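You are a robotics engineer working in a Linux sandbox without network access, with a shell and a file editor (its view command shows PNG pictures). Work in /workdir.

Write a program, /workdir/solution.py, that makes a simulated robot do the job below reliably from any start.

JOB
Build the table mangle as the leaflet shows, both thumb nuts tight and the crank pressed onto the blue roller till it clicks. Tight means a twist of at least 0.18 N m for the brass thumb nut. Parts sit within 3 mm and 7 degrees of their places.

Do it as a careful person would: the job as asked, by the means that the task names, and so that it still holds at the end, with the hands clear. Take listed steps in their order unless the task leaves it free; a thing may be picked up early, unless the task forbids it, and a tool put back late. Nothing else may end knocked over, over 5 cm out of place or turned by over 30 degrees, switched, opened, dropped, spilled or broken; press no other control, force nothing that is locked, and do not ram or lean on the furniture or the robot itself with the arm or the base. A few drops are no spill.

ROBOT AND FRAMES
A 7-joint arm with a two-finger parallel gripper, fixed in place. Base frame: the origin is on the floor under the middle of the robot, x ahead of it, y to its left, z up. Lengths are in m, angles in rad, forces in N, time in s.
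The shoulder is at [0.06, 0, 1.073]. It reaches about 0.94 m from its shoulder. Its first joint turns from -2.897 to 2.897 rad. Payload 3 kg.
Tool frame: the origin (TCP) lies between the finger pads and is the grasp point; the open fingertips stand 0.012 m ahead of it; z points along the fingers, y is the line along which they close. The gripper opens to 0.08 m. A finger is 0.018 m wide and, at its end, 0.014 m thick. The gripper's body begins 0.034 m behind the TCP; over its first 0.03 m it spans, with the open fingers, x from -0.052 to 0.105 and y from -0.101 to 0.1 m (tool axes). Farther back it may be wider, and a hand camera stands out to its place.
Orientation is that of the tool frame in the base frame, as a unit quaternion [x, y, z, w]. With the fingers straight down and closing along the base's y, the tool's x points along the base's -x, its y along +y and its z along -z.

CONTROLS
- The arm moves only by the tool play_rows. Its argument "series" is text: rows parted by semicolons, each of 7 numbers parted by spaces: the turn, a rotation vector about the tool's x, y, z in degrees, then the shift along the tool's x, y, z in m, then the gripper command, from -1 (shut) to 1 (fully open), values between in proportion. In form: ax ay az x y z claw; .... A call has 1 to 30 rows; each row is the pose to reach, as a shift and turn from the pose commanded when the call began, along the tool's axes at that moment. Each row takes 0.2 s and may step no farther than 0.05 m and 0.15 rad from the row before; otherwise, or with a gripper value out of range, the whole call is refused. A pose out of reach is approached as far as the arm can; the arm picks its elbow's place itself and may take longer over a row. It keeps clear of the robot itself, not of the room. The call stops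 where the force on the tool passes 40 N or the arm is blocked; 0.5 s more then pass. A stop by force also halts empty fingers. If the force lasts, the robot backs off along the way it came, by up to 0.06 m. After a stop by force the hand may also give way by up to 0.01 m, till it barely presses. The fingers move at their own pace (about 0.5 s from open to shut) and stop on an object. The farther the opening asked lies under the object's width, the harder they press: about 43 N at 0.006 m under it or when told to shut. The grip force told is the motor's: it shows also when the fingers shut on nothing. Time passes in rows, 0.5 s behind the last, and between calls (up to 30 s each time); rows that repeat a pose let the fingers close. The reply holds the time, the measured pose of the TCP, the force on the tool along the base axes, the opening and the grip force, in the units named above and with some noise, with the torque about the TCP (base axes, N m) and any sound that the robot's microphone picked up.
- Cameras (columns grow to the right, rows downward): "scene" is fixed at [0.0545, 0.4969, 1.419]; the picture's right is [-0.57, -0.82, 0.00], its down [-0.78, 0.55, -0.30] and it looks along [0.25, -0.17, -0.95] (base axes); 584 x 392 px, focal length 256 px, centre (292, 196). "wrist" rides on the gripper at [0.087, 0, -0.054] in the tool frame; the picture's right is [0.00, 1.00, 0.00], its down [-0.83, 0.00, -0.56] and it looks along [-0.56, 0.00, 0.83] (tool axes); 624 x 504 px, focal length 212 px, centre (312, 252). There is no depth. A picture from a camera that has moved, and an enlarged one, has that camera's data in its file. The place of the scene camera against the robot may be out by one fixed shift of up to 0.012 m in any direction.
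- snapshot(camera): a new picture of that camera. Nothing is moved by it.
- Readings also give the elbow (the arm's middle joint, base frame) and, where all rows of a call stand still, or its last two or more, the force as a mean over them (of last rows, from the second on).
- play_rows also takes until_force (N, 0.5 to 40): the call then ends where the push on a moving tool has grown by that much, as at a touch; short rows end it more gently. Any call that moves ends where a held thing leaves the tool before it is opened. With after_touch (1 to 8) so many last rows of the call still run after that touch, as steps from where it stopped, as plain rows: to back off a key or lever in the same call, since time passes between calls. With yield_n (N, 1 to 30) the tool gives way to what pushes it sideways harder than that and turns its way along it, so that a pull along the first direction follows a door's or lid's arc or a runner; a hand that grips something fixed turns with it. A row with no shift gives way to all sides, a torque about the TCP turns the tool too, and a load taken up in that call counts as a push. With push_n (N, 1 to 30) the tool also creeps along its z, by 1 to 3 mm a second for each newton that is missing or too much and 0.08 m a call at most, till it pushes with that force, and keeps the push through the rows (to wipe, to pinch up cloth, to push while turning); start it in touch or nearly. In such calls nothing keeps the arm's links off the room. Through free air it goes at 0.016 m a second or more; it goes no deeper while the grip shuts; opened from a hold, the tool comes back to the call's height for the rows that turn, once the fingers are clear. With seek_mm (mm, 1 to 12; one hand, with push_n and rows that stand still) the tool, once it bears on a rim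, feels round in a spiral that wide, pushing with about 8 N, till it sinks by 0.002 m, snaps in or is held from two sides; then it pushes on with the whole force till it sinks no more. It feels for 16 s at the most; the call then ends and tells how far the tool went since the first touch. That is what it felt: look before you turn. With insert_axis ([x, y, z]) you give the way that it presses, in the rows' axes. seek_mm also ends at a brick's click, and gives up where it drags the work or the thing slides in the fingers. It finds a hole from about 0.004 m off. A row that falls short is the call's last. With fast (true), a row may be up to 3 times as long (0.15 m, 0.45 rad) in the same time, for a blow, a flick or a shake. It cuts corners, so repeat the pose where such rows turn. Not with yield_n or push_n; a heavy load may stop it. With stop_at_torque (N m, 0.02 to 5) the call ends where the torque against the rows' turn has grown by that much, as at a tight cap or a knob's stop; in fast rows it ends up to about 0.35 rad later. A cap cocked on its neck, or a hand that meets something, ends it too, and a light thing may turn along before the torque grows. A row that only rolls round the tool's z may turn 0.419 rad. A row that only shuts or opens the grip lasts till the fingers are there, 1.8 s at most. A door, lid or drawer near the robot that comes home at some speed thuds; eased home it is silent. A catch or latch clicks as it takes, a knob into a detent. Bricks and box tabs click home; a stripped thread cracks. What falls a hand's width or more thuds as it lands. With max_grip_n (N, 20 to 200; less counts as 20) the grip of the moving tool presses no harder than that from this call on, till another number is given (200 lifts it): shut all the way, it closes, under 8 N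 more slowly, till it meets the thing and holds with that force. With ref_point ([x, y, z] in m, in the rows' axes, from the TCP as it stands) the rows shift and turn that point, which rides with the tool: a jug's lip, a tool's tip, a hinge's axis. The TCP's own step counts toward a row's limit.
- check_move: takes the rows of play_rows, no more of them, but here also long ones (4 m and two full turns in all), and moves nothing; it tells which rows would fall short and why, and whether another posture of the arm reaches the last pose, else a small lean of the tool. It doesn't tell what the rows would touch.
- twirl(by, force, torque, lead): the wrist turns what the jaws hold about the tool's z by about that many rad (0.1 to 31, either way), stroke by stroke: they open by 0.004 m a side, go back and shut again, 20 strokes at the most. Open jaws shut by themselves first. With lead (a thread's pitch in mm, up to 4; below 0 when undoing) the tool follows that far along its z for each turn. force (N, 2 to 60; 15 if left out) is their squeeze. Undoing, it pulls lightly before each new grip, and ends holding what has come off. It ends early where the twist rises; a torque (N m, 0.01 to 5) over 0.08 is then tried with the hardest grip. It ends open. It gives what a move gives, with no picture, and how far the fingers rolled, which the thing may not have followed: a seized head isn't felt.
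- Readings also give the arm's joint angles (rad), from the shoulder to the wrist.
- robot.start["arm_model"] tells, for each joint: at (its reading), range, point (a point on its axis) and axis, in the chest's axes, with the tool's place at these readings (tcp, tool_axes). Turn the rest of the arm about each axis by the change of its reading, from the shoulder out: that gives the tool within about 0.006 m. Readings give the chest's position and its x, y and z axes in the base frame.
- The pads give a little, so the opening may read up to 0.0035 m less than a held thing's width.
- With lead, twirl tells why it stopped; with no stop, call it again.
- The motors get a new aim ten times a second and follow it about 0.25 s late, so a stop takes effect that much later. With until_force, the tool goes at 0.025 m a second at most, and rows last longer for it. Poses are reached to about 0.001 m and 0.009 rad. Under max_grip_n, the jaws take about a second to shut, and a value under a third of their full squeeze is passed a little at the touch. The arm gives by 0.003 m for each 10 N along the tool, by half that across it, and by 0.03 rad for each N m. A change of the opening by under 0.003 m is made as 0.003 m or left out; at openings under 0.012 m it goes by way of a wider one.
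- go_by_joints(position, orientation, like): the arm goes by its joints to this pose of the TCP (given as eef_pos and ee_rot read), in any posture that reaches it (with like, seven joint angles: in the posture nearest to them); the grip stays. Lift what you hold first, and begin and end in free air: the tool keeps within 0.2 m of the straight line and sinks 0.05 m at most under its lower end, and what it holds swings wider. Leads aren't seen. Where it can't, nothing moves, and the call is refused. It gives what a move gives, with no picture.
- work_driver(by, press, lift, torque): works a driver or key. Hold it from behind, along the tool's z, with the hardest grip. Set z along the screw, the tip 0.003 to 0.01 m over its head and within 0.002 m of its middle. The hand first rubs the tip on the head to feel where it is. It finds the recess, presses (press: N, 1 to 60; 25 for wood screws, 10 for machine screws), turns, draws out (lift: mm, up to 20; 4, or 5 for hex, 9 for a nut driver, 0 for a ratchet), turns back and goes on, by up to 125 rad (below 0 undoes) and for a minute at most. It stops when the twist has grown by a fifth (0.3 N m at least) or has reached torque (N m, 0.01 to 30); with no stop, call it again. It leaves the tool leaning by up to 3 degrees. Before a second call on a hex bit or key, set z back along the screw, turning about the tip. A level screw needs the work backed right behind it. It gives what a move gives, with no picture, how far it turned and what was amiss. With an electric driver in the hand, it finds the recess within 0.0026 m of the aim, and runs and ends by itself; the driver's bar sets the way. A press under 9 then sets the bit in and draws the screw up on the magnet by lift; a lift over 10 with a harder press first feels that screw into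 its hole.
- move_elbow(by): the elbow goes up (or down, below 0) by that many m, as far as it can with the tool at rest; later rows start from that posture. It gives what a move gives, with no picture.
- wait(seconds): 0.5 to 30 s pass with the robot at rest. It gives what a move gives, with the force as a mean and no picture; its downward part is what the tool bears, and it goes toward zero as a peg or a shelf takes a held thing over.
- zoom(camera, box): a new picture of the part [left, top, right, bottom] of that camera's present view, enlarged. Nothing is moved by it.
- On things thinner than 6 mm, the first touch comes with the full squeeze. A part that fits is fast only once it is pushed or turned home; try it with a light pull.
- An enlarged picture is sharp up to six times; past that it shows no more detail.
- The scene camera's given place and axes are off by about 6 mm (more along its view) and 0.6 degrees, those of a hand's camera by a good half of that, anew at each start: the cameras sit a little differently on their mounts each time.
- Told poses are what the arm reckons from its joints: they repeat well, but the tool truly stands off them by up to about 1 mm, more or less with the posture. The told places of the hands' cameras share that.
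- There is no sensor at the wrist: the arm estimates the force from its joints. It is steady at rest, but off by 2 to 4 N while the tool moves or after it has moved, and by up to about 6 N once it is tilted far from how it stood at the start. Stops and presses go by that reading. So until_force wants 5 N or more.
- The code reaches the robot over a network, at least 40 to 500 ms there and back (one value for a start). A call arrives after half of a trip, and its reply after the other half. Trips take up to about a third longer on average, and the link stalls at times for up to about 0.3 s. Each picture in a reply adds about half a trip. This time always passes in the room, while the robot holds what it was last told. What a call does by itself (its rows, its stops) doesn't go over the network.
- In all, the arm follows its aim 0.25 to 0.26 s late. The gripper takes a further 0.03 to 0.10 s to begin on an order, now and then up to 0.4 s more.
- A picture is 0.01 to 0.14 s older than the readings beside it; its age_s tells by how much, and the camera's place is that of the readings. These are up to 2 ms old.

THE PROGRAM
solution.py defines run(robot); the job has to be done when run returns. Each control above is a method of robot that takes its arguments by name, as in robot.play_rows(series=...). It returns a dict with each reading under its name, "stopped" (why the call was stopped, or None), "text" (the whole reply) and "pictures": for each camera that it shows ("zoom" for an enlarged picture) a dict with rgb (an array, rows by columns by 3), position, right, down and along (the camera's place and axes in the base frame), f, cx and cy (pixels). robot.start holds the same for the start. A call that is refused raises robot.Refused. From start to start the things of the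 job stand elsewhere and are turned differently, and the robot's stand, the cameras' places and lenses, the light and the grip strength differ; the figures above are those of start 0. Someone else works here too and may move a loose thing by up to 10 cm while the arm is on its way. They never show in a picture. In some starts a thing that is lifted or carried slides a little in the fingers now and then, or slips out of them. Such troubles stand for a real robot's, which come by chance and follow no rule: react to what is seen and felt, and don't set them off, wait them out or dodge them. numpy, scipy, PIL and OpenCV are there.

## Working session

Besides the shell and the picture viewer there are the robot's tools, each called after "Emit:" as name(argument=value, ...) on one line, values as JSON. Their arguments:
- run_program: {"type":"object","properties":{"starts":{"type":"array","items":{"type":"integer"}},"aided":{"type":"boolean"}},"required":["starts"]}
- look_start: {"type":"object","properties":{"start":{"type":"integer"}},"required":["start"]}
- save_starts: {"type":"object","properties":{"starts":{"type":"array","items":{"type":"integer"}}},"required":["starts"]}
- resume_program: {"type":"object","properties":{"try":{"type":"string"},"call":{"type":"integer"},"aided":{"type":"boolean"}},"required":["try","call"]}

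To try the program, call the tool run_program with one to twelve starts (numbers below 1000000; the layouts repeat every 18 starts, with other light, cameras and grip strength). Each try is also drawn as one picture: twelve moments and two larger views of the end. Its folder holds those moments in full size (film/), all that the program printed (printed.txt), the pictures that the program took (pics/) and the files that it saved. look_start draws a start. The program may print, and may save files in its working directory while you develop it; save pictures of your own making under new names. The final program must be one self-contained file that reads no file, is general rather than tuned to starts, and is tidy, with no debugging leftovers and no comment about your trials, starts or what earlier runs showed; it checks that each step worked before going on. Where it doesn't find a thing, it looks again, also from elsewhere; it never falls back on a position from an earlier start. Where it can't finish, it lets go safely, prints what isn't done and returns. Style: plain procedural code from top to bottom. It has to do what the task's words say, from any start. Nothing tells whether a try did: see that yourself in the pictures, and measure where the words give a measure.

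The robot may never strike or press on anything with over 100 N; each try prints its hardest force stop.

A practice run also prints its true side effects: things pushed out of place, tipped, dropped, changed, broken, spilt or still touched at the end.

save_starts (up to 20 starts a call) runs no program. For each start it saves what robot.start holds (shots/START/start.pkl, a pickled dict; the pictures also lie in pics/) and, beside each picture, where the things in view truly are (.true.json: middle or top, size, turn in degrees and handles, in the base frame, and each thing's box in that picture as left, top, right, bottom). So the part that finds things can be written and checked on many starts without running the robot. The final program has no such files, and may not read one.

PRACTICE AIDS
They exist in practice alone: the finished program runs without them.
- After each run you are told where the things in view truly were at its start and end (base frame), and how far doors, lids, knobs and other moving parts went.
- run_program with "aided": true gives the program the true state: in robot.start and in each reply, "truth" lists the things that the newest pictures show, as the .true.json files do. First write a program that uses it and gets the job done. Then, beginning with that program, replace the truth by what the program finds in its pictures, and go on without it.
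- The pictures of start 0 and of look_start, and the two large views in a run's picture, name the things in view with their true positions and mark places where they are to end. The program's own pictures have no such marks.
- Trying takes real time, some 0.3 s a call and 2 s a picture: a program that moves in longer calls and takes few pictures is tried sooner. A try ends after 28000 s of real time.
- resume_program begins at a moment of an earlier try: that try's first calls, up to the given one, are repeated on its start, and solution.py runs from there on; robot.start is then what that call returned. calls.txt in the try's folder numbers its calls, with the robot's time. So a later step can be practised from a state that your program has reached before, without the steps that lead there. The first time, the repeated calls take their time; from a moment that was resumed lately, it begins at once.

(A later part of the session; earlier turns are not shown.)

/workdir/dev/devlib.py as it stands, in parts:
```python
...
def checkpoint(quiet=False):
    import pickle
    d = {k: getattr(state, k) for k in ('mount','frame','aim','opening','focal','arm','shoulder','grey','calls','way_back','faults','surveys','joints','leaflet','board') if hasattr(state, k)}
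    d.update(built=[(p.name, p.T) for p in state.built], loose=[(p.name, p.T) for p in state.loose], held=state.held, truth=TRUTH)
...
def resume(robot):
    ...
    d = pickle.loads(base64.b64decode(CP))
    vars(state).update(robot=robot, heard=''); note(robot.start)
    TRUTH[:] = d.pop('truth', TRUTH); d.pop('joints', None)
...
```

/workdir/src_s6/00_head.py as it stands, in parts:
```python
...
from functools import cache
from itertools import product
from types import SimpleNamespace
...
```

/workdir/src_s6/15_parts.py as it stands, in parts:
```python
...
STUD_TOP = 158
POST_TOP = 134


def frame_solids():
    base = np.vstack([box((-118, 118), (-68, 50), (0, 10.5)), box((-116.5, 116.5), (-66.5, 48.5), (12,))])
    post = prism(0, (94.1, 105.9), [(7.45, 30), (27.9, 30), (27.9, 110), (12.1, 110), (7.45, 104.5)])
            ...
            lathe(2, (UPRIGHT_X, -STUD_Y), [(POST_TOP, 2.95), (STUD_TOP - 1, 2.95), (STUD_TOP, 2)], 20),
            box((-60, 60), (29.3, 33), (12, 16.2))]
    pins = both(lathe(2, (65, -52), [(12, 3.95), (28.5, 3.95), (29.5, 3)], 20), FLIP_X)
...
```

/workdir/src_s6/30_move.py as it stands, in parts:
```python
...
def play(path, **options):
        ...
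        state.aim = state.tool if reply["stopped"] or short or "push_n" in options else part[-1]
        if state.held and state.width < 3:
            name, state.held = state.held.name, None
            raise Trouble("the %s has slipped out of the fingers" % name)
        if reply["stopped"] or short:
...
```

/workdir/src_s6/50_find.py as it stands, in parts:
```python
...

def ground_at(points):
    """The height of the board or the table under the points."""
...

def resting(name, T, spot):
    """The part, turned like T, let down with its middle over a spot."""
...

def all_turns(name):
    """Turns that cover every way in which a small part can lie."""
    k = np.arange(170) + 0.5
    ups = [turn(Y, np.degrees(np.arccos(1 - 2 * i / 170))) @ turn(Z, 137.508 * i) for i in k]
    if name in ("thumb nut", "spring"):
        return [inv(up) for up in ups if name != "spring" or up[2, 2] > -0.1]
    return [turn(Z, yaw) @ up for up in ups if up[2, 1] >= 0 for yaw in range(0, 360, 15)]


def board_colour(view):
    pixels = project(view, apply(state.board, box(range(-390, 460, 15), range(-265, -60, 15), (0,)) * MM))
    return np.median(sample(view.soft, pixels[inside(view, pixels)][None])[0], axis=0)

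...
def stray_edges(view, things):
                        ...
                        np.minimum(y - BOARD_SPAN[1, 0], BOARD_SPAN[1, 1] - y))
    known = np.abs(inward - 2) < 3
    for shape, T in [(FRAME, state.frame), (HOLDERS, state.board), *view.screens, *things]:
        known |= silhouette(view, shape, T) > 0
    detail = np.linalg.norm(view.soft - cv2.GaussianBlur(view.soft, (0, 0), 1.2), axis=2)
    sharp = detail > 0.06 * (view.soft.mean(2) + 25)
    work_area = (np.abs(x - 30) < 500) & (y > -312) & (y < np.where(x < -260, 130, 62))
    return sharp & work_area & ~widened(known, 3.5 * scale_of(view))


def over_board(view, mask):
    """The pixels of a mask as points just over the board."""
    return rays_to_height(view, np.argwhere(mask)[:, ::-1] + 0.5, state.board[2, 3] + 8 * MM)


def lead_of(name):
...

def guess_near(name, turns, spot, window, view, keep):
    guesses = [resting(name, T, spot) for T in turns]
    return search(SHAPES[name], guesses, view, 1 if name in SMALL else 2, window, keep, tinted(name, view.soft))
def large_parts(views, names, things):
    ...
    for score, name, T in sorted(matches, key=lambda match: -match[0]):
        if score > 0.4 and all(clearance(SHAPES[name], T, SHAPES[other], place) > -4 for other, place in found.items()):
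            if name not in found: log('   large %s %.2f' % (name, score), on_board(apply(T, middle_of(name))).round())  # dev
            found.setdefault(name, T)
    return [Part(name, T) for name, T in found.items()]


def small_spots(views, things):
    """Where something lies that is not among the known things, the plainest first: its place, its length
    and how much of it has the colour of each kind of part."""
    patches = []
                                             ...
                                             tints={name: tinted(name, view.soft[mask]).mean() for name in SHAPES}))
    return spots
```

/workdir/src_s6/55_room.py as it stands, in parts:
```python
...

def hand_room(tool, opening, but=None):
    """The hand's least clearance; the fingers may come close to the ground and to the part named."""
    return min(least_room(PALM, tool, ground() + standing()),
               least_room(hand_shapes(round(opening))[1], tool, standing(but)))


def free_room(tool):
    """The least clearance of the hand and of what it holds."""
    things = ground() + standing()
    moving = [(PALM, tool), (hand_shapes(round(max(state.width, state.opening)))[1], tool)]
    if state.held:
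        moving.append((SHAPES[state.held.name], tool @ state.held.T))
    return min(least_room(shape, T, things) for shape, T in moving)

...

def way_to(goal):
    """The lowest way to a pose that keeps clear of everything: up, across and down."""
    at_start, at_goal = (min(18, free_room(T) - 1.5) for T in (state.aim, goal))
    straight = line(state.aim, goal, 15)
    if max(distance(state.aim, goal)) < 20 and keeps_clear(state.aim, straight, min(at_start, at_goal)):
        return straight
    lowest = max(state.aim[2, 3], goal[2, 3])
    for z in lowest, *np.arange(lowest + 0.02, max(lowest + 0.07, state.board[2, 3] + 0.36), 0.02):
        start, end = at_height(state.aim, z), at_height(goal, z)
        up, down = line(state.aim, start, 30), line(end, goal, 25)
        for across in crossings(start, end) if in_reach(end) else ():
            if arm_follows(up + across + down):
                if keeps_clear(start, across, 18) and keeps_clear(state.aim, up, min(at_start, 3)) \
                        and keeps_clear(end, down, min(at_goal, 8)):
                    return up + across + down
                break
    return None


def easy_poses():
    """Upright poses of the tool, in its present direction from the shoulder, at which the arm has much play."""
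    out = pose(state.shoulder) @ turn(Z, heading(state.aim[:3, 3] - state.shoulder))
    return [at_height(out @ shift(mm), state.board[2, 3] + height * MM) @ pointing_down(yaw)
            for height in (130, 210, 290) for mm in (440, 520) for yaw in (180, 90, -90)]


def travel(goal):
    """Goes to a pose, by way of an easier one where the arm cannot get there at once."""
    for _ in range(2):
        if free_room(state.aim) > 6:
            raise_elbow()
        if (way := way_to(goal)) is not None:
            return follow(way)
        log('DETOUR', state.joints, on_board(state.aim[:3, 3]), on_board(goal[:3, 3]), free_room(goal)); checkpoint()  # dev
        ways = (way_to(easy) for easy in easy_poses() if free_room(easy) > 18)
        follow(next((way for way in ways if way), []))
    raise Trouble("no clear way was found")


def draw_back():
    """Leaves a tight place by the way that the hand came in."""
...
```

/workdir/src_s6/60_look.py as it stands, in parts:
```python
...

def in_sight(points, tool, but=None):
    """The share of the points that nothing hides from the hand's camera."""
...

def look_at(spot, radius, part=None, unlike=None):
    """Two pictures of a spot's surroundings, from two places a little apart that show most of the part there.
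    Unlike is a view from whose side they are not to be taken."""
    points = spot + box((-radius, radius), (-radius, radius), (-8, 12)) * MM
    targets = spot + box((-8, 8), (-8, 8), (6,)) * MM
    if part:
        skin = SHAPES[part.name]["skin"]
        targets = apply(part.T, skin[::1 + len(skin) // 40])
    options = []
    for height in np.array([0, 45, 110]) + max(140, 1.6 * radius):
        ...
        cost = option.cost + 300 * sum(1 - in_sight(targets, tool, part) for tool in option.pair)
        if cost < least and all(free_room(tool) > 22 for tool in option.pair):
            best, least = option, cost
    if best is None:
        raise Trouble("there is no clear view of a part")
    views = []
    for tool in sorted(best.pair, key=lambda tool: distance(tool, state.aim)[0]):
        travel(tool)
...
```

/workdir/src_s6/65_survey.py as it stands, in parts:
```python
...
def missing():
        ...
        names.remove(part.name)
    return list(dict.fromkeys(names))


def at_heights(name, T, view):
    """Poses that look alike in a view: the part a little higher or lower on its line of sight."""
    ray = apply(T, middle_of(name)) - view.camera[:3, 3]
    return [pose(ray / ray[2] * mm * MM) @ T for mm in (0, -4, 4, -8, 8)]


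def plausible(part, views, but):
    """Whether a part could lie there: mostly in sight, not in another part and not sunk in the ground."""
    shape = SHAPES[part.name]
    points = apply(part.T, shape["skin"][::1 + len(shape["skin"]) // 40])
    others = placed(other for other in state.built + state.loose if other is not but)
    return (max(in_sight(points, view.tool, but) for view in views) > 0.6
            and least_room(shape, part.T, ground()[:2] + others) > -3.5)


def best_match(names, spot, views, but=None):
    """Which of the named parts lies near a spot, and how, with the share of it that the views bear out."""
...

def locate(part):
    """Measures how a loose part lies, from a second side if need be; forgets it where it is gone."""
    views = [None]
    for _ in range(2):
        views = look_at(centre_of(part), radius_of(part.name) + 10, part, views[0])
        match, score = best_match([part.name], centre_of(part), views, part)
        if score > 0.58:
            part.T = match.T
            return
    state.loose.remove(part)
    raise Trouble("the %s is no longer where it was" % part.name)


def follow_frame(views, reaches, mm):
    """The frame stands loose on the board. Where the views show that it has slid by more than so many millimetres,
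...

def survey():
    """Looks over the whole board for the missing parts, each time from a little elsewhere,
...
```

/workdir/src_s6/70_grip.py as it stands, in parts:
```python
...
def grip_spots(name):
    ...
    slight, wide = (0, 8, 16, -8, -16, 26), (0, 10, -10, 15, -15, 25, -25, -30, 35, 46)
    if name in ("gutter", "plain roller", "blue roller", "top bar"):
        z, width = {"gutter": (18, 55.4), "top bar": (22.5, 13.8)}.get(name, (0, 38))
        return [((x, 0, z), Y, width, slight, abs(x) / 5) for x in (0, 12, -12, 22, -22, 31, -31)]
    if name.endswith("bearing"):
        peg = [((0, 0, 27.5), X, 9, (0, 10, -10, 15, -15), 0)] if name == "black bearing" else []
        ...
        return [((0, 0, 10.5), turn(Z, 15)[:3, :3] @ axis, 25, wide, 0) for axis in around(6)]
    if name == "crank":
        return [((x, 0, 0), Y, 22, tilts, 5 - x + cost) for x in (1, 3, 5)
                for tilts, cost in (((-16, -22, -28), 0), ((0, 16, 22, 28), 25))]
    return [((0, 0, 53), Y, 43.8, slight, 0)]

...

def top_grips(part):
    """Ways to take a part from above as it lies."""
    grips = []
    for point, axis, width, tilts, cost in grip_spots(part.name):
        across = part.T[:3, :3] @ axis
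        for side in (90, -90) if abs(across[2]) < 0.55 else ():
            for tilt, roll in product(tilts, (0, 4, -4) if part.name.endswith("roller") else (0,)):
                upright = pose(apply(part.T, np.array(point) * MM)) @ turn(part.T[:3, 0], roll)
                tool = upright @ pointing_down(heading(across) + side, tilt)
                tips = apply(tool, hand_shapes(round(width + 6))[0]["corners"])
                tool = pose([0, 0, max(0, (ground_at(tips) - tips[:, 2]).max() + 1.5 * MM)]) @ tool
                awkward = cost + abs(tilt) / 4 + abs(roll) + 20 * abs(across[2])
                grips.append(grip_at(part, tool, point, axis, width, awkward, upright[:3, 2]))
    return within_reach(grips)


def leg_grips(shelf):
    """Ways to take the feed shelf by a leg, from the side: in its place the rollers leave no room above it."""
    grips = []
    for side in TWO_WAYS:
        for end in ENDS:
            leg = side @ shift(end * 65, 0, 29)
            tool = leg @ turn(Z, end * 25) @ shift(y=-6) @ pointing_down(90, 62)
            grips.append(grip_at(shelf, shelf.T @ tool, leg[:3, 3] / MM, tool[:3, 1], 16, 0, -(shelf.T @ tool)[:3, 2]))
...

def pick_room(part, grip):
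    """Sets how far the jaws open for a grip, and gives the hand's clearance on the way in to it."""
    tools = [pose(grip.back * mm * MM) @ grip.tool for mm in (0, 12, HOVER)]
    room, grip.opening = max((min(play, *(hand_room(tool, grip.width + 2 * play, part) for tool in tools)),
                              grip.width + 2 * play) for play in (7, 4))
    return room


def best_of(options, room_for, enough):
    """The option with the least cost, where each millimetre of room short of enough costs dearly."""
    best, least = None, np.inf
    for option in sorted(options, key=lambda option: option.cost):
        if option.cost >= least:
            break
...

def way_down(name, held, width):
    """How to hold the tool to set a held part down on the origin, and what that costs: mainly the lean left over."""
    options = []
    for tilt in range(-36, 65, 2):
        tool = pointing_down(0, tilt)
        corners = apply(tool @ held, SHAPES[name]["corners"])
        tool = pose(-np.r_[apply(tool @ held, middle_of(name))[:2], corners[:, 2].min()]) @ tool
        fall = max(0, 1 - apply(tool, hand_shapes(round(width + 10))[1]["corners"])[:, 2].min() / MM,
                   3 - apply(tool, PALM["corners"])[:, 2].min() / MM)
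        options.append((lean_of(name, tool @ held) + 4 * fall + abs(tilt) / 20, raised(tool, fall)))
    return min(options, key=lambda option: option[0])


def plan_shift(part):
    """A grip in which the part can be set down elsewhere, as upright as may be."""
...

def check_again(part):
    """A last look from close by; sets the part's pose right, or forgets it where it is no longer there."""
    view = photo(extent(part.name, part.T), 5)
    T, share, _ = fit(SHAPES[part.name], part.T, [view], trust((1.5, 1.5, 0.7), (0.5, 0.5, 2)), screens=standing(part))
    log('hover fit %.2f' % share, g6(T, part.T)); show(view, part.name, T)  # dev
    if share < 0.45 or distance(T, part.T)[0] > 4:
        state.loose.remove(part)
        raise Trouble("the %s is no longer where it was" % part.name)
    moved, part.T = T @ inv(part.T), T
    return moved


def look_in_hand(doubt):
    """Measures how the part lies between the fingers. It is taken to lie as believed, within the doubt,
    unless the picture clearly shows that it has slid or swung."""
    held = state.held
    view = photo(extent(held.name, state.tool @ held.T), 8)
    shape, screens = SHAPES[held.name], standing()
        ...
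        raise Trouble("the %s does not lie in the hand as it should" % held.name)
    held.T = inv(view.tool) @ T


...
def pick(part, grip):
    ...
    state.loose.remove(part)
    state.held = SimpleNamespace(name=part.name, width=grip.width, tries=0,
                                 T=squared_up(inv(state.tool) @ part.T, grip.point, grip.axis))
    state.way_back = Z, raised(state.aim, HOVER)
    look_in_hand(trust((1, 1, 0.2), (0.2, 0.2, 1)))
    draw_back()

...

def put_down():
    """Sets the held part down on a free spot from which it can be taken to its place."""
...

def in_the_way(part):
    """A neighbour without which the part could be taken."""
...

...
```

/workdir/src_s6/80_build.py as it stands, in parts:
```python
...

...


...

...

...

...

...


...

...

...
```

```bash
cd /workdir
python - <<'E'
exec(open('/workdir/dev/ed.py').read())
# ---- room and ways
cut('55', 'def hand_room', 'def free_room', '''def hand_room(tool, opening, but=None):
    """The hand's least clearance. The fingers may come close to the ground and to the part named,
    and their own clearance counts double, as their place is well known."""
    return min(least_room(PALM, tool, ground() + standing()),
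               2 * least_room(hand_shapes(round(opening))[1], tool, standing(but)))


def room_above(tool):
    """The palm's least clearance on its way down to a pose from high above."""
    return min(least_room(PALM, raised(tool, mm), ground() + standing()) for mm in range(25, 150, 25))


''')
cut('55', 'def way_to', 'def draw_back', '''def way_to(goal):
    """The lowest way to a pose that keeps clear of everything: up, across and down, or straight where it is near."""
    at_start, at_goal = (min(18, free_room(T) - 1.5) for T in (state.aim, goal))
    mm, degrees = distance(state.aim, goal)
    straight = line(state.aim, goal, 15)
    if mm < 90 and degrees < 20 and arm_follows(straight) and keeps_clear(state.aim, straight, min(at_start, at_goal)):
        return straight
    lowest = max(state.aim[2, 3], goal[2, 3])
    for z in lowest, *np.arange(lowest + 0.02, max(lowest + 0.07, state.board[2, 3] + 0.36), 0.02):
        start, end = at_height(state.aim, z), at_height(goal, z)
        up, down = line(state.aim, start, 30), line(end, goal, 25)
        for across in crossings(start, end) if in_reach(end) else ():
            if arm_follows(up + across + down):
                if (keeps_clear(start, across, 18) and keeps_clear(state.aim, up, min(at_start, 3))
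                        and keeps_clear(end, down, min(at_goal, 4))):
                    return up + across + down
                break
    return None


def easy_poses(near):
    """Upright poses of the tool, in the direction of a pose from the shoulder, at which the arm has much play."""
    out = pose(state.shoulder) @ turn(Z, heading(near[:3, 3] - state.shoulder))
    return [at_height(out @ shift(mm), state.board[2, 3] + height * MM) @ pointing_down(yaw)
            for height in (130, 210, 290) for mm in (440, 520) for yaw in (180, 90, -90)]


def stepping_stones(goal):
    """The easy poses from which the arm gets to a pose."""
    for easy in easy_poses(goal):
        end = at_height(goal, max(easy[2, 3], goal[2, 3]))
        joints = elbow_up(easy)[0][0]
        if any(track(across + line(end, goal, 25), joints)[1] > 0.08 for across in crossings(easy, end)):
            yield easy


def approachable(tool):
    """Whether the hand can come down to a pose; where it leans far, the arm may have no way into that posture."""
    return room_above(tool) > 6 and (tilt_of(-tool[:3, 2]) < 20 or next(stepping_stones(tool), None) is not None)


def travel(goal):
    """Goes to a pose, by way of easier ones where the arm cannot get there at once."""
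    for _ in range(3):
        if free_room(state.aim) > 6:
            raise_elbow()
        if (way := way_to(goal)) is not None:
            return follow(way)
        log('DETOUR', state.joints, on_board(state.aim[:3, 3]), on_board(goal[:3, 3]), free_room(goal)); checkpoint()  # dev
        stones = chain(stepping_stones(goal), easy_poses(state.aim))
        ways = (way_to(easy) for easy in stones if free_room(easy) > 18 and max(distance(easy, state.aim)) > 5)
        follow(next((way for way in ways if way), []))
    raise Trouble("no clear way was found")


def carry_to(goal):
    """Carries the held part low over the board till it is in front of its place, and lifts it only there."""
    front = pose(state.frame[:3, 1] * (-130 * MM - apply(inv(state.frame), goal[:3, 3])[1])) @ goal
    low = at_height(front, state.aim[2, 3] + 10 * MM)
    if goal[2, 3] > low[2, 3] + 60 * MM and distance(low, state.aim)[0] > 80 and free_room(low) > 20 and in_reach(low):
        way = way_to(low)
        if way and arm_follows(way + line(low, front, 30) + line(front, goal, 30)):
            follow(way)
    travel(goal)


''')
sub('00', 'from itertools import product', 'from itertools import chain, product')
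sub('15', 'box((-60, 60), (29.3, 33), (12, 16.2))', 'box((-60, 60), (29.3, 33), (12, 16.2))')
sub('30', '''        if state.held and state.width < 3:''', '''        if state.held and (state.width < min(3, state.held.width / 4) or "left the tool" in reply["text"]):''')

# ---- grips
cut('70', '''    if name in ("gutter", "plain roller"''', '''    if name.endswith("bearing")''', '''    if name == "gutter":
        return ([((x, 0, 19.5), Y, 55.4, slight, abs(x) / 10) for x in (0, 20, -20, 39, -39, 47, -47)]
                + [((x, s * 26.5, 17), Y, 3, slight, 20) for s in ENDS for x in (0, 39, -39)]
                + [((s * 90.5, y, 17), X, 3, wide, 20 + abs(y) / 4) for s in ENDS for y in (0, 12, -12)])
    if name.endswith("roller"):
        return [((x, 0, 0), Y, 38, slight, abs(x) / 5) for x in (0, 12, -12, 22, -22, 31, -31, 47, -47)]
    if name == "top bar":
        return ([((x, 0, 22.5), Y, 13.8, slight, abs(x) / 5) for x in (0, 12, -12, 22, -22, 31, -31)]
                + [((x, 0, 4), Y, 58, slight, 30 + abs(x) / 5) for x in (0, 40, -40)]
                + [((x, s * 24, 4), Z, 7.8, slight, 30 + abs(x) / 5) for s in ENDS for x in (0, 40, -40)])
''')
sub('70', '''    return [((0, 0, 53), Y, 43.8, slight, 0)]''', '''    return ([((x, 0, 53), Y, 43.8, slight, abs(x) / 5) for x in (0, 30, -30)]
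            + [((s * 65, 0, 25), X, 16, wide, 20) for s in ENDS])''')
cut('70', 'def top_grips', 'def leg_grips', '''def top_grips(part):
    """Ways to take a part from above as it lies. The hand goes some way with a slope of the line of closing,
    and may roll a little round a roller."""
    grips = []
    for point, axis, width, tilts, cost in grip_spots(part.name):
        across = part.T[:3, :3] @ axis * (part.name not in ROLLERS or 1)
        if part.name in ROLLERS:
            across = unit(np.cross(Z, part.T[:3, 0]))
        slope = np.degrees(np.arcsin(across[2]))
        rolls = (0, 4, -4) if part.name in ROLLERS else (0, np.clip(slope, -20, 20)) if abs(slope) > 8 else (0,)
        for roll, tilt, side in product(rolls, tilts, (90, -90)):
            if abs(slope - roll) < 33:
                upright = pose(apply(part.T, np.array(point) * MM)) @ turn(np.cross(across, Z), roll)
                tool = upright @ pointing_down(heading(across) + side, tilt)
                tips = apply(tool, hand_shapes(round(width + 6))[0]["corners"])
                lift = max(0, (ground_at(tips) - tips[:, 2]).max() / MM + 1.5)
                awkward = cost + abs(tilt) / 4 + abs(roll) / 2 + abs(slope - roll) / 3 + lift / 2
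                grip = grip_at(part, raised(tool, lift), point, axis, width, awkward, upright[:3, 2])
                grips += [grip] * pads_on(part, grip)
    return within_reach(grips)


''')
E
```

```text
(no output)
```

```bash
cd /workdir; python - <<'E'
exec(open('/workdir/dev/ed.py').read())
cut('70', 'def top_grips', 'def leg_grips', '''def top_grips(part):
    """Ways to take a part from above as it lies. The hand may go some way with a slope of the line of closing,
    and may roll a little round a roller."""
    grips = []
    for point, axis, width, tilts, cost in grip_spots(part.name):
        across = part.T[:3, :3] @ axis
        slope = 90 - tilt_of(across)
        rolls = (0, 4, -4) if part.name.endswith("roller") else {0, np.clip(slope, -20, 20) * (abs(slope) > 8)}
        for roll, tilt, side in product(rolls, tilts, (90, -90)):
            if abs(slope - roll) < np.degrees(np.arcsin(min(0.55, 13 / width))):
                upright = pose(apply(part.T, np.array(point) * MM)) @ turn(np.cross(across, Z), roll)
                tool = upright @ pointing_down(heading(across) + side, tilt)
                tips = apply(tool, hand_shapes(round(width + 6))[0]["corners"])
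                tool = pose([0, 0, max(0, (ground_at(tips) - tips[:, 2]).max() + 1.5 * MM)]) @ tool
                awkward = cost + abs(tilt) / 4 + abs(roll) / 2 + abs(slope - roll) / 3
                grips.append(grip_at(part, tool, point, axis, width, awkward, upright[:3, 2]))
    return within_reach(grips)


''')
cut('70', 'def pick_room', 'def best_of', '''def pick_room(part, grip):
    """Sets how far the jaws open for a grip, and gives the hand's clearance on the way in to it.
    A grip from which the part does not show well counts as tighter."""
    tools = [pose(grip.back * mm * MM) @ grip.tool for mm in (0, 12, HOVER)]
    room, grip.opening = max((min(play, *(hand_room(tool, grip.width + 2 * play, part) for tool in tools)),
                              grip.width + 2 * play) for play in (7, 4))
    fingers = hand_shapes(round(grip.opening))[1]
    if room < 1 or min(least_room(fingers, tool, placed([part])) for tool in tools) < 0 or not approachable(tools[-1]):
        return 0
    return max(min(room, 2), room - 8 * (1 - in_sight(some_points(part), grip.tool, part)))


''')
cut('70', 'def way_down', 'def plan_shift', '''def way_down(name, held, width):
    """How to hold the tool to set a held part down on the origin, and what that costs: mainly the lean left over."""
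    options = []
    for tilt, roll in product(range(-36, 65, 2), (0, 16, -16) if name == "top bar" else (0,)):
        tool = turn(X, roll) @ pointing_down(0, tilt)
        corners = apply(tool @ held, SHAPES[name]["corners"])
        tool = pose(-np.r_[apply(tool @ held, middle_of(name))[:2], corners[:, 2].min()]) @ tool
        fall = max(0, 1 - apply(tool, hand_shapes(round(width + 10))[1]["corners"])[:, 2].min() / MM,
                   3 - apply(tool, PALM["corners"])[:, 2].min() / MM)
        options.append((lean_of(name, tool @ held) + 4 * fall + abs(tilt) / 20, raised(tool, fall)))
    return min(options, key=lambda option: option[0])


''')
cut('70', 'def check_again', 'def look_in_hand', '''def check_again(part):
    """A last look from close by, unless a neighbour hides the part. Sets its pose right and tells by how much,
    or forgets it where it is no longer there."""
    if in_sight(some_points(part), state.tool, part) < 0.5:
        return np.eye(4)
    view = photo(extent(part.name, part.T), 5)
    T, share, _ = fit(SHAPES[part.name], part.T, [view], trust((1.5, 1.5, 0.7), (0.5, 0.5, 2)), screens=standing(part))
    log('hover fit %.2f' % share, g6(T, part.T)); show(view, part.name, T)  # dev
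    if share < 0.45 or distance(T, part.T)[0] > 4:
        state.loose.remove(part)
        raise Trouble("the %s is no longer where it was" % part.name)
    moved, part.T = T @ inv(part.T), T
    return moved


''')
sub('70', '''def look_in_hand(doubt):
    """Measures how the part lies between the fingers. It is taken to lie as believed, within the doubt,
    unless the picture clearly shows that it has slid or swung."""
    held = state.held
''', '''def look_in_hand():
    """Measures how the part lies between the fingers. Once seen there it is taken to stay so,
    unless the picture clearly shows that it has slid or swung."""
    held = state.held
    doubt = trust(0.05, 0.1) if held.seen else trust((1, 1, 0.2), (0.2, 0.2, 1))
''')
sub('70', '''    held.T = inv(view.tool) @ T
''', '''    held.T, held.seen = inv(view.tool) @ T, True
''')
sub('70', '''tries=0,
''', '''tries=0, seen=False,
''')
sub('70', '''    look_in_hand(trust((1, 1, 0.2), (0.2, 0.2, 1)))
    draw_back()''', '''    if in_sight(some_points(part), state.tool) > 0.7:
        look_in_hand()
    draw_back()''')
cut('70', 'def put_down', 'def in_the_way', '''def spot_for(held):
    """Where to set the held part down: if it can be, so that it can be taken to its place from there."""
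    step = next(step for step in STEPS if step.name == held.name)
    hand = [PALM, hand_shapes(round(held.width + 10))[1]]
    fair = []
    for tool in free_places(held):
        part = Part(held.name, levelled(held.name, tool @ held.T))
        if (ground_at(extent(part.name, part.T)).min() == state.board[2, 3] and in_reach(raised(tool, 2 * HOVER))
                and least_room(SHAPES[part.name], part.T, standing()) > 18
                and all(least_room(shape, tool, standing()) > 10 for shape in hand) and approachable(raised(tool, 20))):
            state.loose.append(part)
            handy = lean_of(part.name, part.T) > 45 or plan_grip(part, step)
            state.loose.remove(part)
            if handy:
                return tool
            fair.append(tool)
            if len(fair) > 40:
                break
    if not fair:
        raise Trouble("there is no free spot for the %s" % held.name)
    return fair[0]


def put_down():
    tool = spot_for(state.held)
    log('put down', state.held.name, on_board(tool[:3, 3]), 'tilt %.0f' % np.degrees(np.arcsin(tool[2, 0])), 'lean %.0f' % lean_of(state.held.name, tool @ state.held.T))  # dev
    travel(raised(tool, 20))
    state.way_back = Z, state.aim
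    feel(tool, -Z, 7, HOVER)
    part = let_go(5)
    state.loose.append(Part(part.name, levelled(part.name, part.T)))
    state.way_back = -state.aim[:3, 2], state.aim @ shift(z=-HOVER)
    draw_back()


''')
sub('70', '''        if missing():
            survey()
''', '''        if missing() != state.unfound or all(part.name != step.name for part in state.loose):
            survey()
''')
sub('60', '''def in_sight(''', '''def some_points(part):
    skin = SHAPES[part.name]["skin"]
    return apply(part.T, skin[::1 + len(skin) // 40])


def in_sight(''')
sub('60', '''    targets = spot + box((-8, 8), (-8, 8), (6,)) * MM
    if part:
        skin = SHAPES[part.name]["skin"]
        targets = apply(part.T, skin[::1 + len(skin) // 40])
''', '''    targets = some_points(part) if part else spot + box((-8, 8), (-8, 8), (6,)) * MM
''')
sub('65', '''    return list(dict.fromkeys(names))''', '''    return names''')
sub('65', '''    shape = SHAPES[part.name]
    points = apply(part.T, shape["skin"][::1 + len(shape["skin"]) // 40])
    others = placed(other for other in state.built + state.loose if other is not but)
    return (max(in_sight(points, view.tool, but) for view in views) > 0.6
            and least_room(shape, part.T, ground()[:2] + others) > -3.5)''', '''    return (max(in_sight(some_points(part), view.tool, but) for view in views) > 0.5
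            and least_room(SHAPES[part.name], part.T, ground()[:2] + standing(but)[:-1]) > -3.5)''')

# ---- building
cut('80', 'def frame_from_here', 'def work_in', '''def frame_from_here(marks, frame):
    """The frame's pose as the hand's camera sees it round the marks, free of the arm's own errors."""
    view = photo(apply(state.frame, marks * MM), 6)
    screens = placed(state.built) + [(SHAPES[state.held.name], view.tool @ state.held.T)]
    T, share, _ = fit(FRAME, frame, [view], trust(0.7, 0.1), (2.5, 2, 1.5, 1, 0.7, 0.7), screens)
    centre = pose(marks.mean(0) * MM); log('frame here %.2f' % share, g6(inv(state.frame) @ T @ centre, centre)); show(view, FRAME, T)  # dev
    return T if share > 0.4 else frame


def bring_near(step):
    """Carries the held part to where its way in begins, or in front of that, and makes sure of how it lies in the hand.
    Gives the tool's poses at the seat and at the beginning of the way in, both counted from the frame."""
    held = state.held
    for _ in range(4):
        seat, room = seat_for(held.T, held.width, step)
        log('seat room %.1f' % room)  # dev
        if room < 0.5:
            held.tries += 1
            raise Trouble("the hand has no room to put the %s in as it holds it" % step.name)
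        seat = seat @ inv(held.T)
        ways_in = [shift(z=mm) @ pose(-step.way * (step.depth + STAND_OFF) * MM) @ seat for mm in range(0, 61, 15)]
        front = state.frame @ shift(y=-step.aside)
        way_in = next((tool for tool in ways_in if not step.aside or free_room(front @ tool) > 5), ways_in[-1])
        carry_to(front @ way_in)
        before = held.T
        look_in_hand()
        if max(distance(before, held.T)) < 2:
            return seat @ before @ inv(held.T), way_in @ before @ inv(held.T)
    raise Trouble("the %s keeps sliding in the fingers" % step.name)


def line_up(step):
    """Brings the held part to its way in and measures it against the frame; gives the tool's pose at the seat."""
    state.held.tries += 1
    seat, way_in = bring_near(step)
    x, _, z = step.place[:3, 3] / MM
    marks = box((x - 15, x + 15), (-30, 30), (90, 160)) if x else box((-110, 110), (-30, 30), (10, 160))
    frame = state.frame
    if step.aside:
        frame = frame_from_here(marks if z > 50 else box((-110, 110), (-70, 0), (10, 60)), frame)
        move(frame @ shift(y=-step.aside) @ way_in)
        state.way_back = -frame[:3, 1], state.aim
        if feel(frame @ way_in, frame[:3, 1], 7, 25) > 2:
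            raise Trouble("the %s met something in front of its place" % step.name)
    state.way_back = -state.frame[:3, :3] @ step.way, state.aim
    return frame_from_here(marks, frame) @ seat


''')
cut('80', 'def twist_while_turning', 'def screw_on', '''def twist_after_turn():
    """Turns the tool on clockwise by a little, and gives the twist about the vertical that the arm then feels."""
    play([state.aim @ turn(Z, 4)] * 2)
    return state.reply["ft_torque"][2]


def tighten(over_nut):
    """Twirls the nut under the tool down its stud, then turns it on with the hardest grip till it bears a twist
    well over that asked for. The jaws open right then, before they ride over the nut's corners and push it back."""
    for _ in range(3):
        for _ in range(4):
            reply = note(state.robot.twirl(by=31, torque=0.3, lead=1))
            state.aim, state.opening = state.tool, state.width
            log('twirl', reply['stopped'], reply.get('fingers rolled'), on_board(state.tool[:3, 3]))  # dev
            if reply["stopped"]:
                break
        move(pose(over_nut, state.aim[:3, :3]) @ turn(Z, np.clip(np.degrees(-0.5 - state.joints[6]), -170, 170)), step=2)
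        idle = np.mean([twist_after_turn() for _ in range(6)][1:])
        set_opening(0)
        twists = []
        while len(twists) < 24 and (len(twists) < 3 or np.mean(twists[-3:]) < 1.6 * TIGHT):
            twists.append(twist_after_turn() - idle)
        log('TWIST idle %.2f' % idle, np.round(twists, 2), 'w %.1f' % state.width, state.heard)  # dev
        set_opening(37)
        if np.mean(twists[-3:]) >= 1.6 * TIGHT:
            return True
    return False


''')
sub('80', 'STAND_OFF = 10\n', 'STAND_OFF = 10\nTIGHT = 0.18\n')
sub('80', 'step_for("gutter", shift(z=12), TWO_WAYS, 125)', 'step_for("gutter", shift(z=12), TWO_WAYS, 16, early=1, aside=75)')
sub('80', '''is let go early by so much; one that hides the frame is first held aside by so much, to look past it."""''', '''is let go early by so much, and comes to its way in level from the front, from so far aside."""''')
sub('80', 'faults=[], surveys=0)', 'faults=[], surveys=0, unfound=None)')
E
sed -i "s/'surveys','joints'/'surveys','unfound','joints'/" dev/devlib.py; grep -n "missing()" src/*.py
```

```text
src/65_survey.py:20:def missing():
src/65_survey.py:108:    state.loose += large_parts(views, [name for name in missing() if name in LARGE], placed(state.built + state.loose))
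src/65_survey.py:109:    log('survey, large done; missing', missing())  # dev
src/65_survey.py:111:    while wanted := [name for name in missing() if name not in LARGE]:
src/65_survey.py:124:        if match.name in missing() and least_room(SHAPES[match.name], match.T, placed(state.loose)) > -3:
src/65_survey.py:126:    log('survey done; missing', missing())  # dev
src/70_grip.py:310:        if missing() != state.unfound or all(part.name != step.name for part in state.loose):
```

```bash
cd /workdir; python - <<'E'
exec(open('/workdir/dev/ed.py').read())
cut('50', 'def ground_at', 'def resting', '''def within(points, T, span):
    flat = apply(inv(T), points)[..., :2] / MM
    return ((flat > span[:, 0]) & (flat < span[:, 1])).all(-1)


def ground_at(points):
    """The height of the table, the board or the frame's base under the points."""
    on_base = within(points, state.frame, BASE_SPAN)
    return state.board[2, 3] + (BASE_HEIGHT * on_base - BOARD_HEIGHT * ~within(points, state.board, BOARD_SPAN)) * MM


''')
sub('15', 'POST_TOP = 134\n', 'POST_TOP = 134\nBASE_SPAN = np.array([(-118, 118), (-68, 50)])\nBASE_HEIGHT = 12\n')
sub('15', 'np.vstack([box((-118, 118), (-68, 50), (0, 10.5)), box((-116.5, 116.5), (-66.5, 48.5), (12,))])', 'np.vstack([box(*BASE_SPAN, (0, 10.5)), box(*BASE_SPAN + [1.5, -1.5], (BASE_HEIGHT,))])')
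cut('50', 'def all_turns', 'def board_colour', '''def all_turns(name):
    """Turns that cover every way in which a part can lie; a long one does not stand on end."""
    if name.endswith("roller"):
        return [T @ turn(Y, pitch) for T in usual_turns(name) for pitch in (-16, -8, 0, 8, 16)]
    ups = [turn(Y, np.degrees(np.arccos(1 - 2 * k / 170))) @ turn(Z, 137.508 * k) for k in np.arange(170) + 0.5]
    if name in ("thumb nut", "spring"):
        return [inv(up) for up in ups if name != "spring" or up[2, 2] > -0.1]
    ups = [up for up in ups if (up[2, 1] >= 0 or name == "crank") and (name not in LARGE or abs(up[2, 0]) < 0.5)]
    return [turn(Z, yaw) @ up for up in ups for yaw in range(0, 360, 6 if name in LARGE else 15)]


''')
cut('50', '''    known = np.abs(inward - 2) < 3''', 'def over_board', '''    known = np.abs(inward - 2) < 3
    above_base = {"solids": FRAME["solids"][1:]}
    for shape, T in [(above_base, state.frame), (HOLDERS, state.board), (BASKETS, state.board), *state.leaflet,
                     *view.screens, *things]:
        known |= silhouette(view, shape, T) > 0
    columns, rows = edge_points(FRAME, state.frame, view, ())[1].astype(int).T
    known[rows, columns] = True
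    detail = np.linalg.norm(view.soft - cv2.GaussianBlur(view.soft, (0, 0), 1.2), axis=2)
    sharp = detail > 0.06 * (view.soft.mean(2) + 25)
    work_area = (np.abs(x - 10) < 550) & (y > -312) & (y < 130)
    return sharp & work_area & ~widened(known, 3.5 * scale_of(view))


''')
sub('50', '''def guess_near(name, turns, spot, window, view, keep):
    guesses = [resting(name, T, spot) for T in turns]''', '''def guess_near(name, turns, spot, window, view, keep, lift=0):
    guesses = [raised(resting(name, T, spot), lift) for T in turns]''')
sub('50', '''        if score > 0.4 and all(clearance(SHAPES[name], T, SHAPES[other], place) > -4 for other, place in found.items()):
            if name not in found: log('   large %s %.2f' % (name, score), on_board(apply(T, middle_of(name))).round())  # dev
            found.setdefault(name, T)
    return [Part(name, T) for name, T in found.items()]''', '''        others = [(FRAME, state.frame), *things, *placed(found.values())]
        if score > 0.4 and name not in found and least_room(SHAPES[name], T, others) > -4:
            log('   large %s %.2f' % (name, score), on_board(apply(T, middle_of(name))).round())  # dev
            found[name] = Part(name, T)
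    return list(found.values())''')
sub('50', '''    """Where something lies that is not among the known things, the plainest first: its place, its length
    and how much of it has the colour of each kind of part."""''', '''    """Where something lies that is not among the known things, the plainest and those by the board first:
    its place, its length and how much of it has the colour of each kind of part."""''')
sub('50', '''    return spots
''', '''    return sorted(spots, key=lambda spot: not within(spot.place, state.board, BOARD_SPAN + [[-40, 40], [-40, 10]]))
''')
sub('50', 'def small_spots', 'def stray_spots')
cut('65', 'def at_heights', 'def plausible', '''def at_heights(name, T, view):
    """Poses that look alike in a view: the part a little higher or lower on its line of sight."""
    ray = apply(T, middle_of(name)) - view.camera[:3, 3]
    return [pose(ray / ray[2] * mm * MM) @ T for mm in (0, -4, 4, -8, 8)]


''')
cut('65', 'def best_match', 'def locate', '''def odd_guesses(name, spot, window, views):
    """Poses of a part that has tumbled, or leans on something."""
    lifts = (0, 14) if name in LARGE else (0,)
    return [T for view in views for lift in lifts
            for _, guess in guess_near(name, all_turns(name), spot, window, view, 5, lift)
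            for T in at_heights(name, guess, view)]


def best_match(names, spot, views, but=None):
    """Which of the named parts lies near a spot, and how, with the share of it that the views bear out."""
    best, most = None, 0.5
    for odd, name in product((False, True), dict.fromkeys(names)):
        window = 16 if but or name in SMALL else 40
        if not odd:
            guesses = [T for _, T in guess_near(name, usual_turns(name), spot, window, views[0], 4)]
        elif most < (0.78 if name in SMALL else 0.62) or lean_of(best.name, best.T) > 10:
            guesses = odd_guesses(name, spot, window, views)
        else:
            continue
        T, edges, colour = refine(name, guesses + ([but.T] if but else []), views, standing(but))
        if T is not None: log('   %s %s e%.2f c%.2f lean %.0f' % (name, odd, edges, colour, lean_of(name, T)), plausible(Part(name, T), views, but))  # dev
        lead = lead_of(name) if odd and best and lean_of(best.name, best.T) < 10 else 0
        if edges * colour > most + lead and plausible(Part(name, T), views, but):
            best, most = Part(name, T), edges * colour
    if best and best.name == "spring" and best.T[2, 2] < 0:
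        best.T = best.T @ shift(z=24) @ turn(X, 180)
    seen_log(best, most, spot, views)  # dev
    return best, most


''')
cut('65', 'def locate', 'def follow_frame', '''def locate(part):
    """Measures how a loose part lies, from a second side if need be. Tells whether it is there, or else forgets it."""
    views = [None]
    for _ in range(2):
        views = look_at(centre_of(part), radius_of(part.name) + 10, part, views[0])
        match, score = best_match([part.name], centre_of(part), views, part)
        if score > 0.58:
            part.T = match.T
            return True
    state.loose.remove(part)
    return False


''')
cut('65', 'def survey():', None, '''def look_into(spot, wanted):
    """Goes close to a spot, to see whether one of the wanted parts lies there."""
    names = [name for name in wanted if spot.tints[name] > (0.15 if name == "black bearing" else 0.4)]
    large = [name for name in names if name in LARGE and spot.length > 60]
    small = [name for name in names if name not in LARGE]
    log('spot', on_board(spot.place).round(), 'len %.0f area %.0f' % (spot.length, spot.area), large, small)  # dev
    for names, radius in (large, 135), (small, 70 if "crank" in small else 36):
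        views = names and look_at(spot.place, radius, needed=False)
        match, score = best_match(names, spot.place, views) if views else (None, 0)
        if match:
            return match, score
    return None, 0


def survey():
    """Looks over the whole board for the missing parts, each time from a little elsewhere,
    and goes close to whatever lies there unexplained."""
    state.opening = FULL_OPENING
    views = survey_views((0, -70, 70)[state.surveys % 3])
    state.surveys += 1
    state.grey = np.median([board_colour(view) for view in views], axis=0)
    keep_views(views, 'wide')  # dev
    follow_frame(views, (9, 7, 5, 4, 3, 3), 3)
    state.loose = [part for part in state.loose if still_there(part, views)]
    for part in large_parts(views, [name for name in missing() if name in LARGE], placed(state.built + state.loose)):
        state.loose.append(part)
        if state.surveys > 1:
            locate(part)
    log('survey, large done; missing', missing())  # dev
    tried, doubtful = [], []
    while missing() and len(tried) < 24:
        spot = next((spot for spot in stray_spots(views, placed(state.built + state.loose))
                     if all(np.linalg.norm(spot.place - place) > 10 * MM for place in tried)), None)
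        if spot is None:
            break
        tried.append(spot.place)
        match, score = look_into(spot, missing())
        if match:
            (state.loose if score > 0.68 else doubtful).append(match)
    for match in doubtful:
        if match.name in missing() and least_room(SHAPES[match.name], match.T, placed(state.loose)) > -3:
            state.loose.append(match)
    state.unfound = missing()
    log('survey done; missing', missing())  # dev
''')
sub('60', 'def look_at(spot, radius, part=None, unlike=None):', 'def look_at(spot, radius, part=None, unlike=None, needed=True):')
sub('60', '''    Unlike is a view from whose side they are not to be taken."""''', '''    Unlike is a view from whose side they are not to be taken. Unless they are needed, there may be none."""''')
sub('60', '''    if best is None:
        raise Trouble("there is no clear view of a part")
    views = []
    for tool in sorted(best.pair, key''', '''    if best is None and needed:
        raise Trouble("there is no clear view of a part")
    views = []
    for tool in sorted(best.pair if best else [], key''')
sub('60', 'all(free_room(tool) > 22 for tool in option.pair)', 'all(free_room(tool) > 22 and room_above(tool) > 10 for tool in option.pair)')
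cut('70', 'def fetch', None, '''def fetch(step):
    """Finds a part for the step and takes it; one that lies badly, or is in the way, is first set down elsewhere."""
    for _ in range(6):
        if missing() != state.unfound or all(part.name != step.name for part in state.loose):
            survey()
        parts = [part for part in state.loose if part.name == step.name]
        if not parts:
            raise Trouble("no %s was found" % step.name)
        part = min(parts, key=lambda part: (lean_of(part.name, part.T) // 5, -on_board(centre_of(part))[0]))
        if not locate(part):
            continue
        if grip := plan_grip(part, step):
            return pick(part, grip)
        if not (grip := plan_shift(part)):
            part = in_the_way(part)
            grip = locate(part) and plan_shift(part)
        if grip:
            pick(part, grip)
            put_down()
    raise Trouble("the %s could not be laid handy" % step.name)
''')
sub('70', '''    if name == "crank":
        return [((x, 0, 0), Y, 22, tilts, 5 - x + cost) for x in (1, 3, 5)
                for tilts, cost in (((-16, -22, -28), 0), ((0, 16, 22, 28), 25))]''', '''    if name == "crank":
        return [((x, 0, 0), Y, 22, tilts, 5 - x + cost) for x in (1, 3, 5)
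                for tilts, cost in (((-16, -22, -28), 0), ((0, 16, 22, 28), 25))] + [((48, 58, 0), Y, 18.7, wide, 60)]''')
sub('30', '''            name, state.held = state.held.name, None
            raise Trouble("the %s has slipped out of the fingers" % name)''', '''            state.slipped, state.held = Part(state.held.name, state.tool @ state.held.T), None
            raise Trouble("the %s has slipped out of the fingers" % state.slipped.name)''')
cut('80', 'def confirm', 'BLUE_ROLLER = 4', '''def confirm(number):
    """Checks that a step's part sits in its place. One that does not, or turns up elsewhere, counts as loose again."""
    part, step = state.built[number], STEPS[number]
    if step.name.endswith("roller"):
        centre_roller(number)
    found = measure(part, step)
    if sits_well(found, 2.8) or step.fasten is not lower_in:
        return
    lacking = missing().count(step.name)
    state.built.remove(part)
    if found:
        state.loose.append(part)
    else:
        survey()
        if missing().count(step.name) > lacking:
            return state.built.append(part)
    raise Trouble("the %s does not sit as it should" % step.name)


def sits_well(found, mm):
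    return found is not None and np.linalg.norm(found[0]) < mm and found[1] < 7


def after_slip(step):
    """A part that slipped out right over its place may have fallen into it, and is looked for there first."""
    part, state.slipped = state.slipped, None
    place = state.frame @ step.place
    if part.name == step.name and np.linalg.norm((part.T - place)[:2, 3]) < 12 * MM:
        if step.fasten is lower_in:
            state.built.append(Part(step.name, place))
        elif step.fasten is screw_on:
            state.loose.append(Part(step.name, raised(place, step.early)))


def carry_out(number):
    """One step of the leaflet, tried again where something goes wrong."""
    step = STEPS[number]
    checkpoint(); log('=====', number, step.name)  # dev
    for _ in range(8):
        try:
            draw_back()
            if state.slipped:
                after_slip(step)
            if len(state.built) == number:
                if state.held and (state.held.tries > 1 or state.held.name != step.name):
                    put_down()
                if not state.held:
                    if step.name == "black bearing":
                        centre_roller(BLUE_ROLLER)
                    fetch(step)
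                step.fasten(step)
            return confirm(number)
        except (Trouble, state.robot.Refused) as trouble:
            print("Trying again: %s." % trouble)
            log('TROUBLE', trouble); checkpoint()  # dev
    raise Trouble("the %s could not be fitted" % step.name)


''')
sub('80', '''        found = measure(part, step)
        if found is None or np.linalg.norm(found[0]) > 3 or found[1] > 7:''', '''        if not sits_well(measure(part, step), 3):''')
sub('80', 'surveys=0, unfound=None)', 'surveys=0, unfound=None, slipped=None)')
cut('80', 'def press_on', '# ---------------------------------------------------------------- the leaflet', '''def press_on(step):
    """Slides the held crank onto the blue roller's shaft and presses till it clicks. The roller, which gives way
    to the push, is drawn back to the middle, and the crank is left to sink till it hangs."""
    seated = line_up(step)
    way = state.frame[:3, :3] @ step.way
    state.heard = ""
    work_in(seated, step, 3)
    for _ in range(16):
        if "snap" in state.heard or "click" in state.heard:
            break
        play([pose(way * MM) @ state.aim] * 2)
        log('press', on_board(state.tool[:3, 3]), state.force @ state.frame[:3, :3], state.heard)  # dev
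    else:
        raise Trouble("the crank did not click")
    state.built.append(Part(step.name, seated @ state.held.T))
    state.held, width = None, state.held.width
    play(line(state.aim, pose(way * ((seated - state.aim)[:3, 3] @ way)) @ state.aim, 2))
    set_opening(width + 6)
    state.way_back = Z, raised(state.aim, HOVER)
    draw_back()
    note(state.robot.wait(seconds=25))


''')
E
sed -i "s/'surveys','unfound','joints'/'surveys','unfound','slipped','joints'/; s/vars(state).update(robot=robot, heard='')/vars(state).update(robot=robot, heard='', unfound=None, slipped=None)/" dev/devlib.py; sh dev/build.sh; cat dev/lay.py; ls shots/3 shots/3/pics; python -c "
import json;d=json.load(open('/workdir/shots/3/pics/000_scene.true.json'));print(d if isinstance(d,dict) else d[:3])" | cut -c1-900
```

```text
import pickle, json, numpy as np
for s in range(18):
    T={}
    for cam in ['scene','wrist']:
        for t in json.load(open(f'shots/{s}/pics/000_{cam}.true.json'))['things']:
            T[(t['name'],tuple(t['centre']))]=t
    F=[t for t in T.values() if 'frame' in t['name']][0]
    a=np.radians(F['yaw']); R=np.array([[np.cos(a),np.sin(a)],[-np.sin(a),np.cos(a)]])
    print('==',s,F['centre'],F['yaw'],'robot at',np.round(R@(np.array([0.06,0])-F['centre'][:2]),3), len(T))
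    o=[]
    for k in sorted(T):
        t=T[k]
        if t is F or 'board' in k[0]: continue
        q=R@(np.array(t['centre'][:2])-F['centre'][:2])
        n=''.join(w[:2] for w in t['name'].split()[-2:])
        y=(t['yaw']-F['yaw']+180)%360-180
        o.append(f"{n}({q[0]*1000:.0f},{q[1]*1000:.0f},{t['centre'][2]*1000-729:.0f};{y:.0f}"+(f" T{t['tilt']}" if t['tilt'] and not(t['tilt']==90 and 'ro' in n[2:]) else '')+")")
    print('  ',' '.join(o))
shots/3:
pics
start.pkl

shots/3/pics:
000_scene.json
000_scene.png
000_scene.true.json
000_wrist.json
000_wrist.png
000_wrist.true.json
{'time_s': 0.0, 'things': [{'name': 'table mangle frame', 'centre': [0.491, 0.515, 0.808], 'size': [0.236, 0.118, 0.158], 'yaw': -44.0, 'tilt': 0, 'foot_top_z': [0.729, 0.887], 'box': [235, 112, 336, 195]}, {'name': 'mangle gutter', 'centre': [0.352, 0.359, 0.737], 'size': [0.184, 0.056, 0.016], 'yaw': 11.0, 'tilt': 0, 'foot_top_z': [0.729, 0.745], 'box': [301, 193, 338, 270]}, {'name': 'plain roller', 'centre': [0.731, 0.31, 0.748], 'size': [0.038, 0.038, 0.232], 'yaw': -132.0, 'tilt': 90, 'foot_top_z': [0.729, 0.767], 'box': [352, 88, 436, 124]}, {'name': 'drive roller', 'centre': [0.687, 0.248, 0.748], 'size': [0.038, 0.038, 0.255], 'yaw': -136.0, 'tilt': 90, 'foot_top_z': [0.729, 0.767], 'box': [364, 111, 456, 150]}, {'name': 'brass bearing', 'centre': [0.287, 0.526, 0.736], 'size': [0.023, 0.028, 0.014], 'yaw': -123.0, 'tilt': 0, 'foot_top_z': [0.729, 0.743], 'box': [240, 220, 255, 
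```

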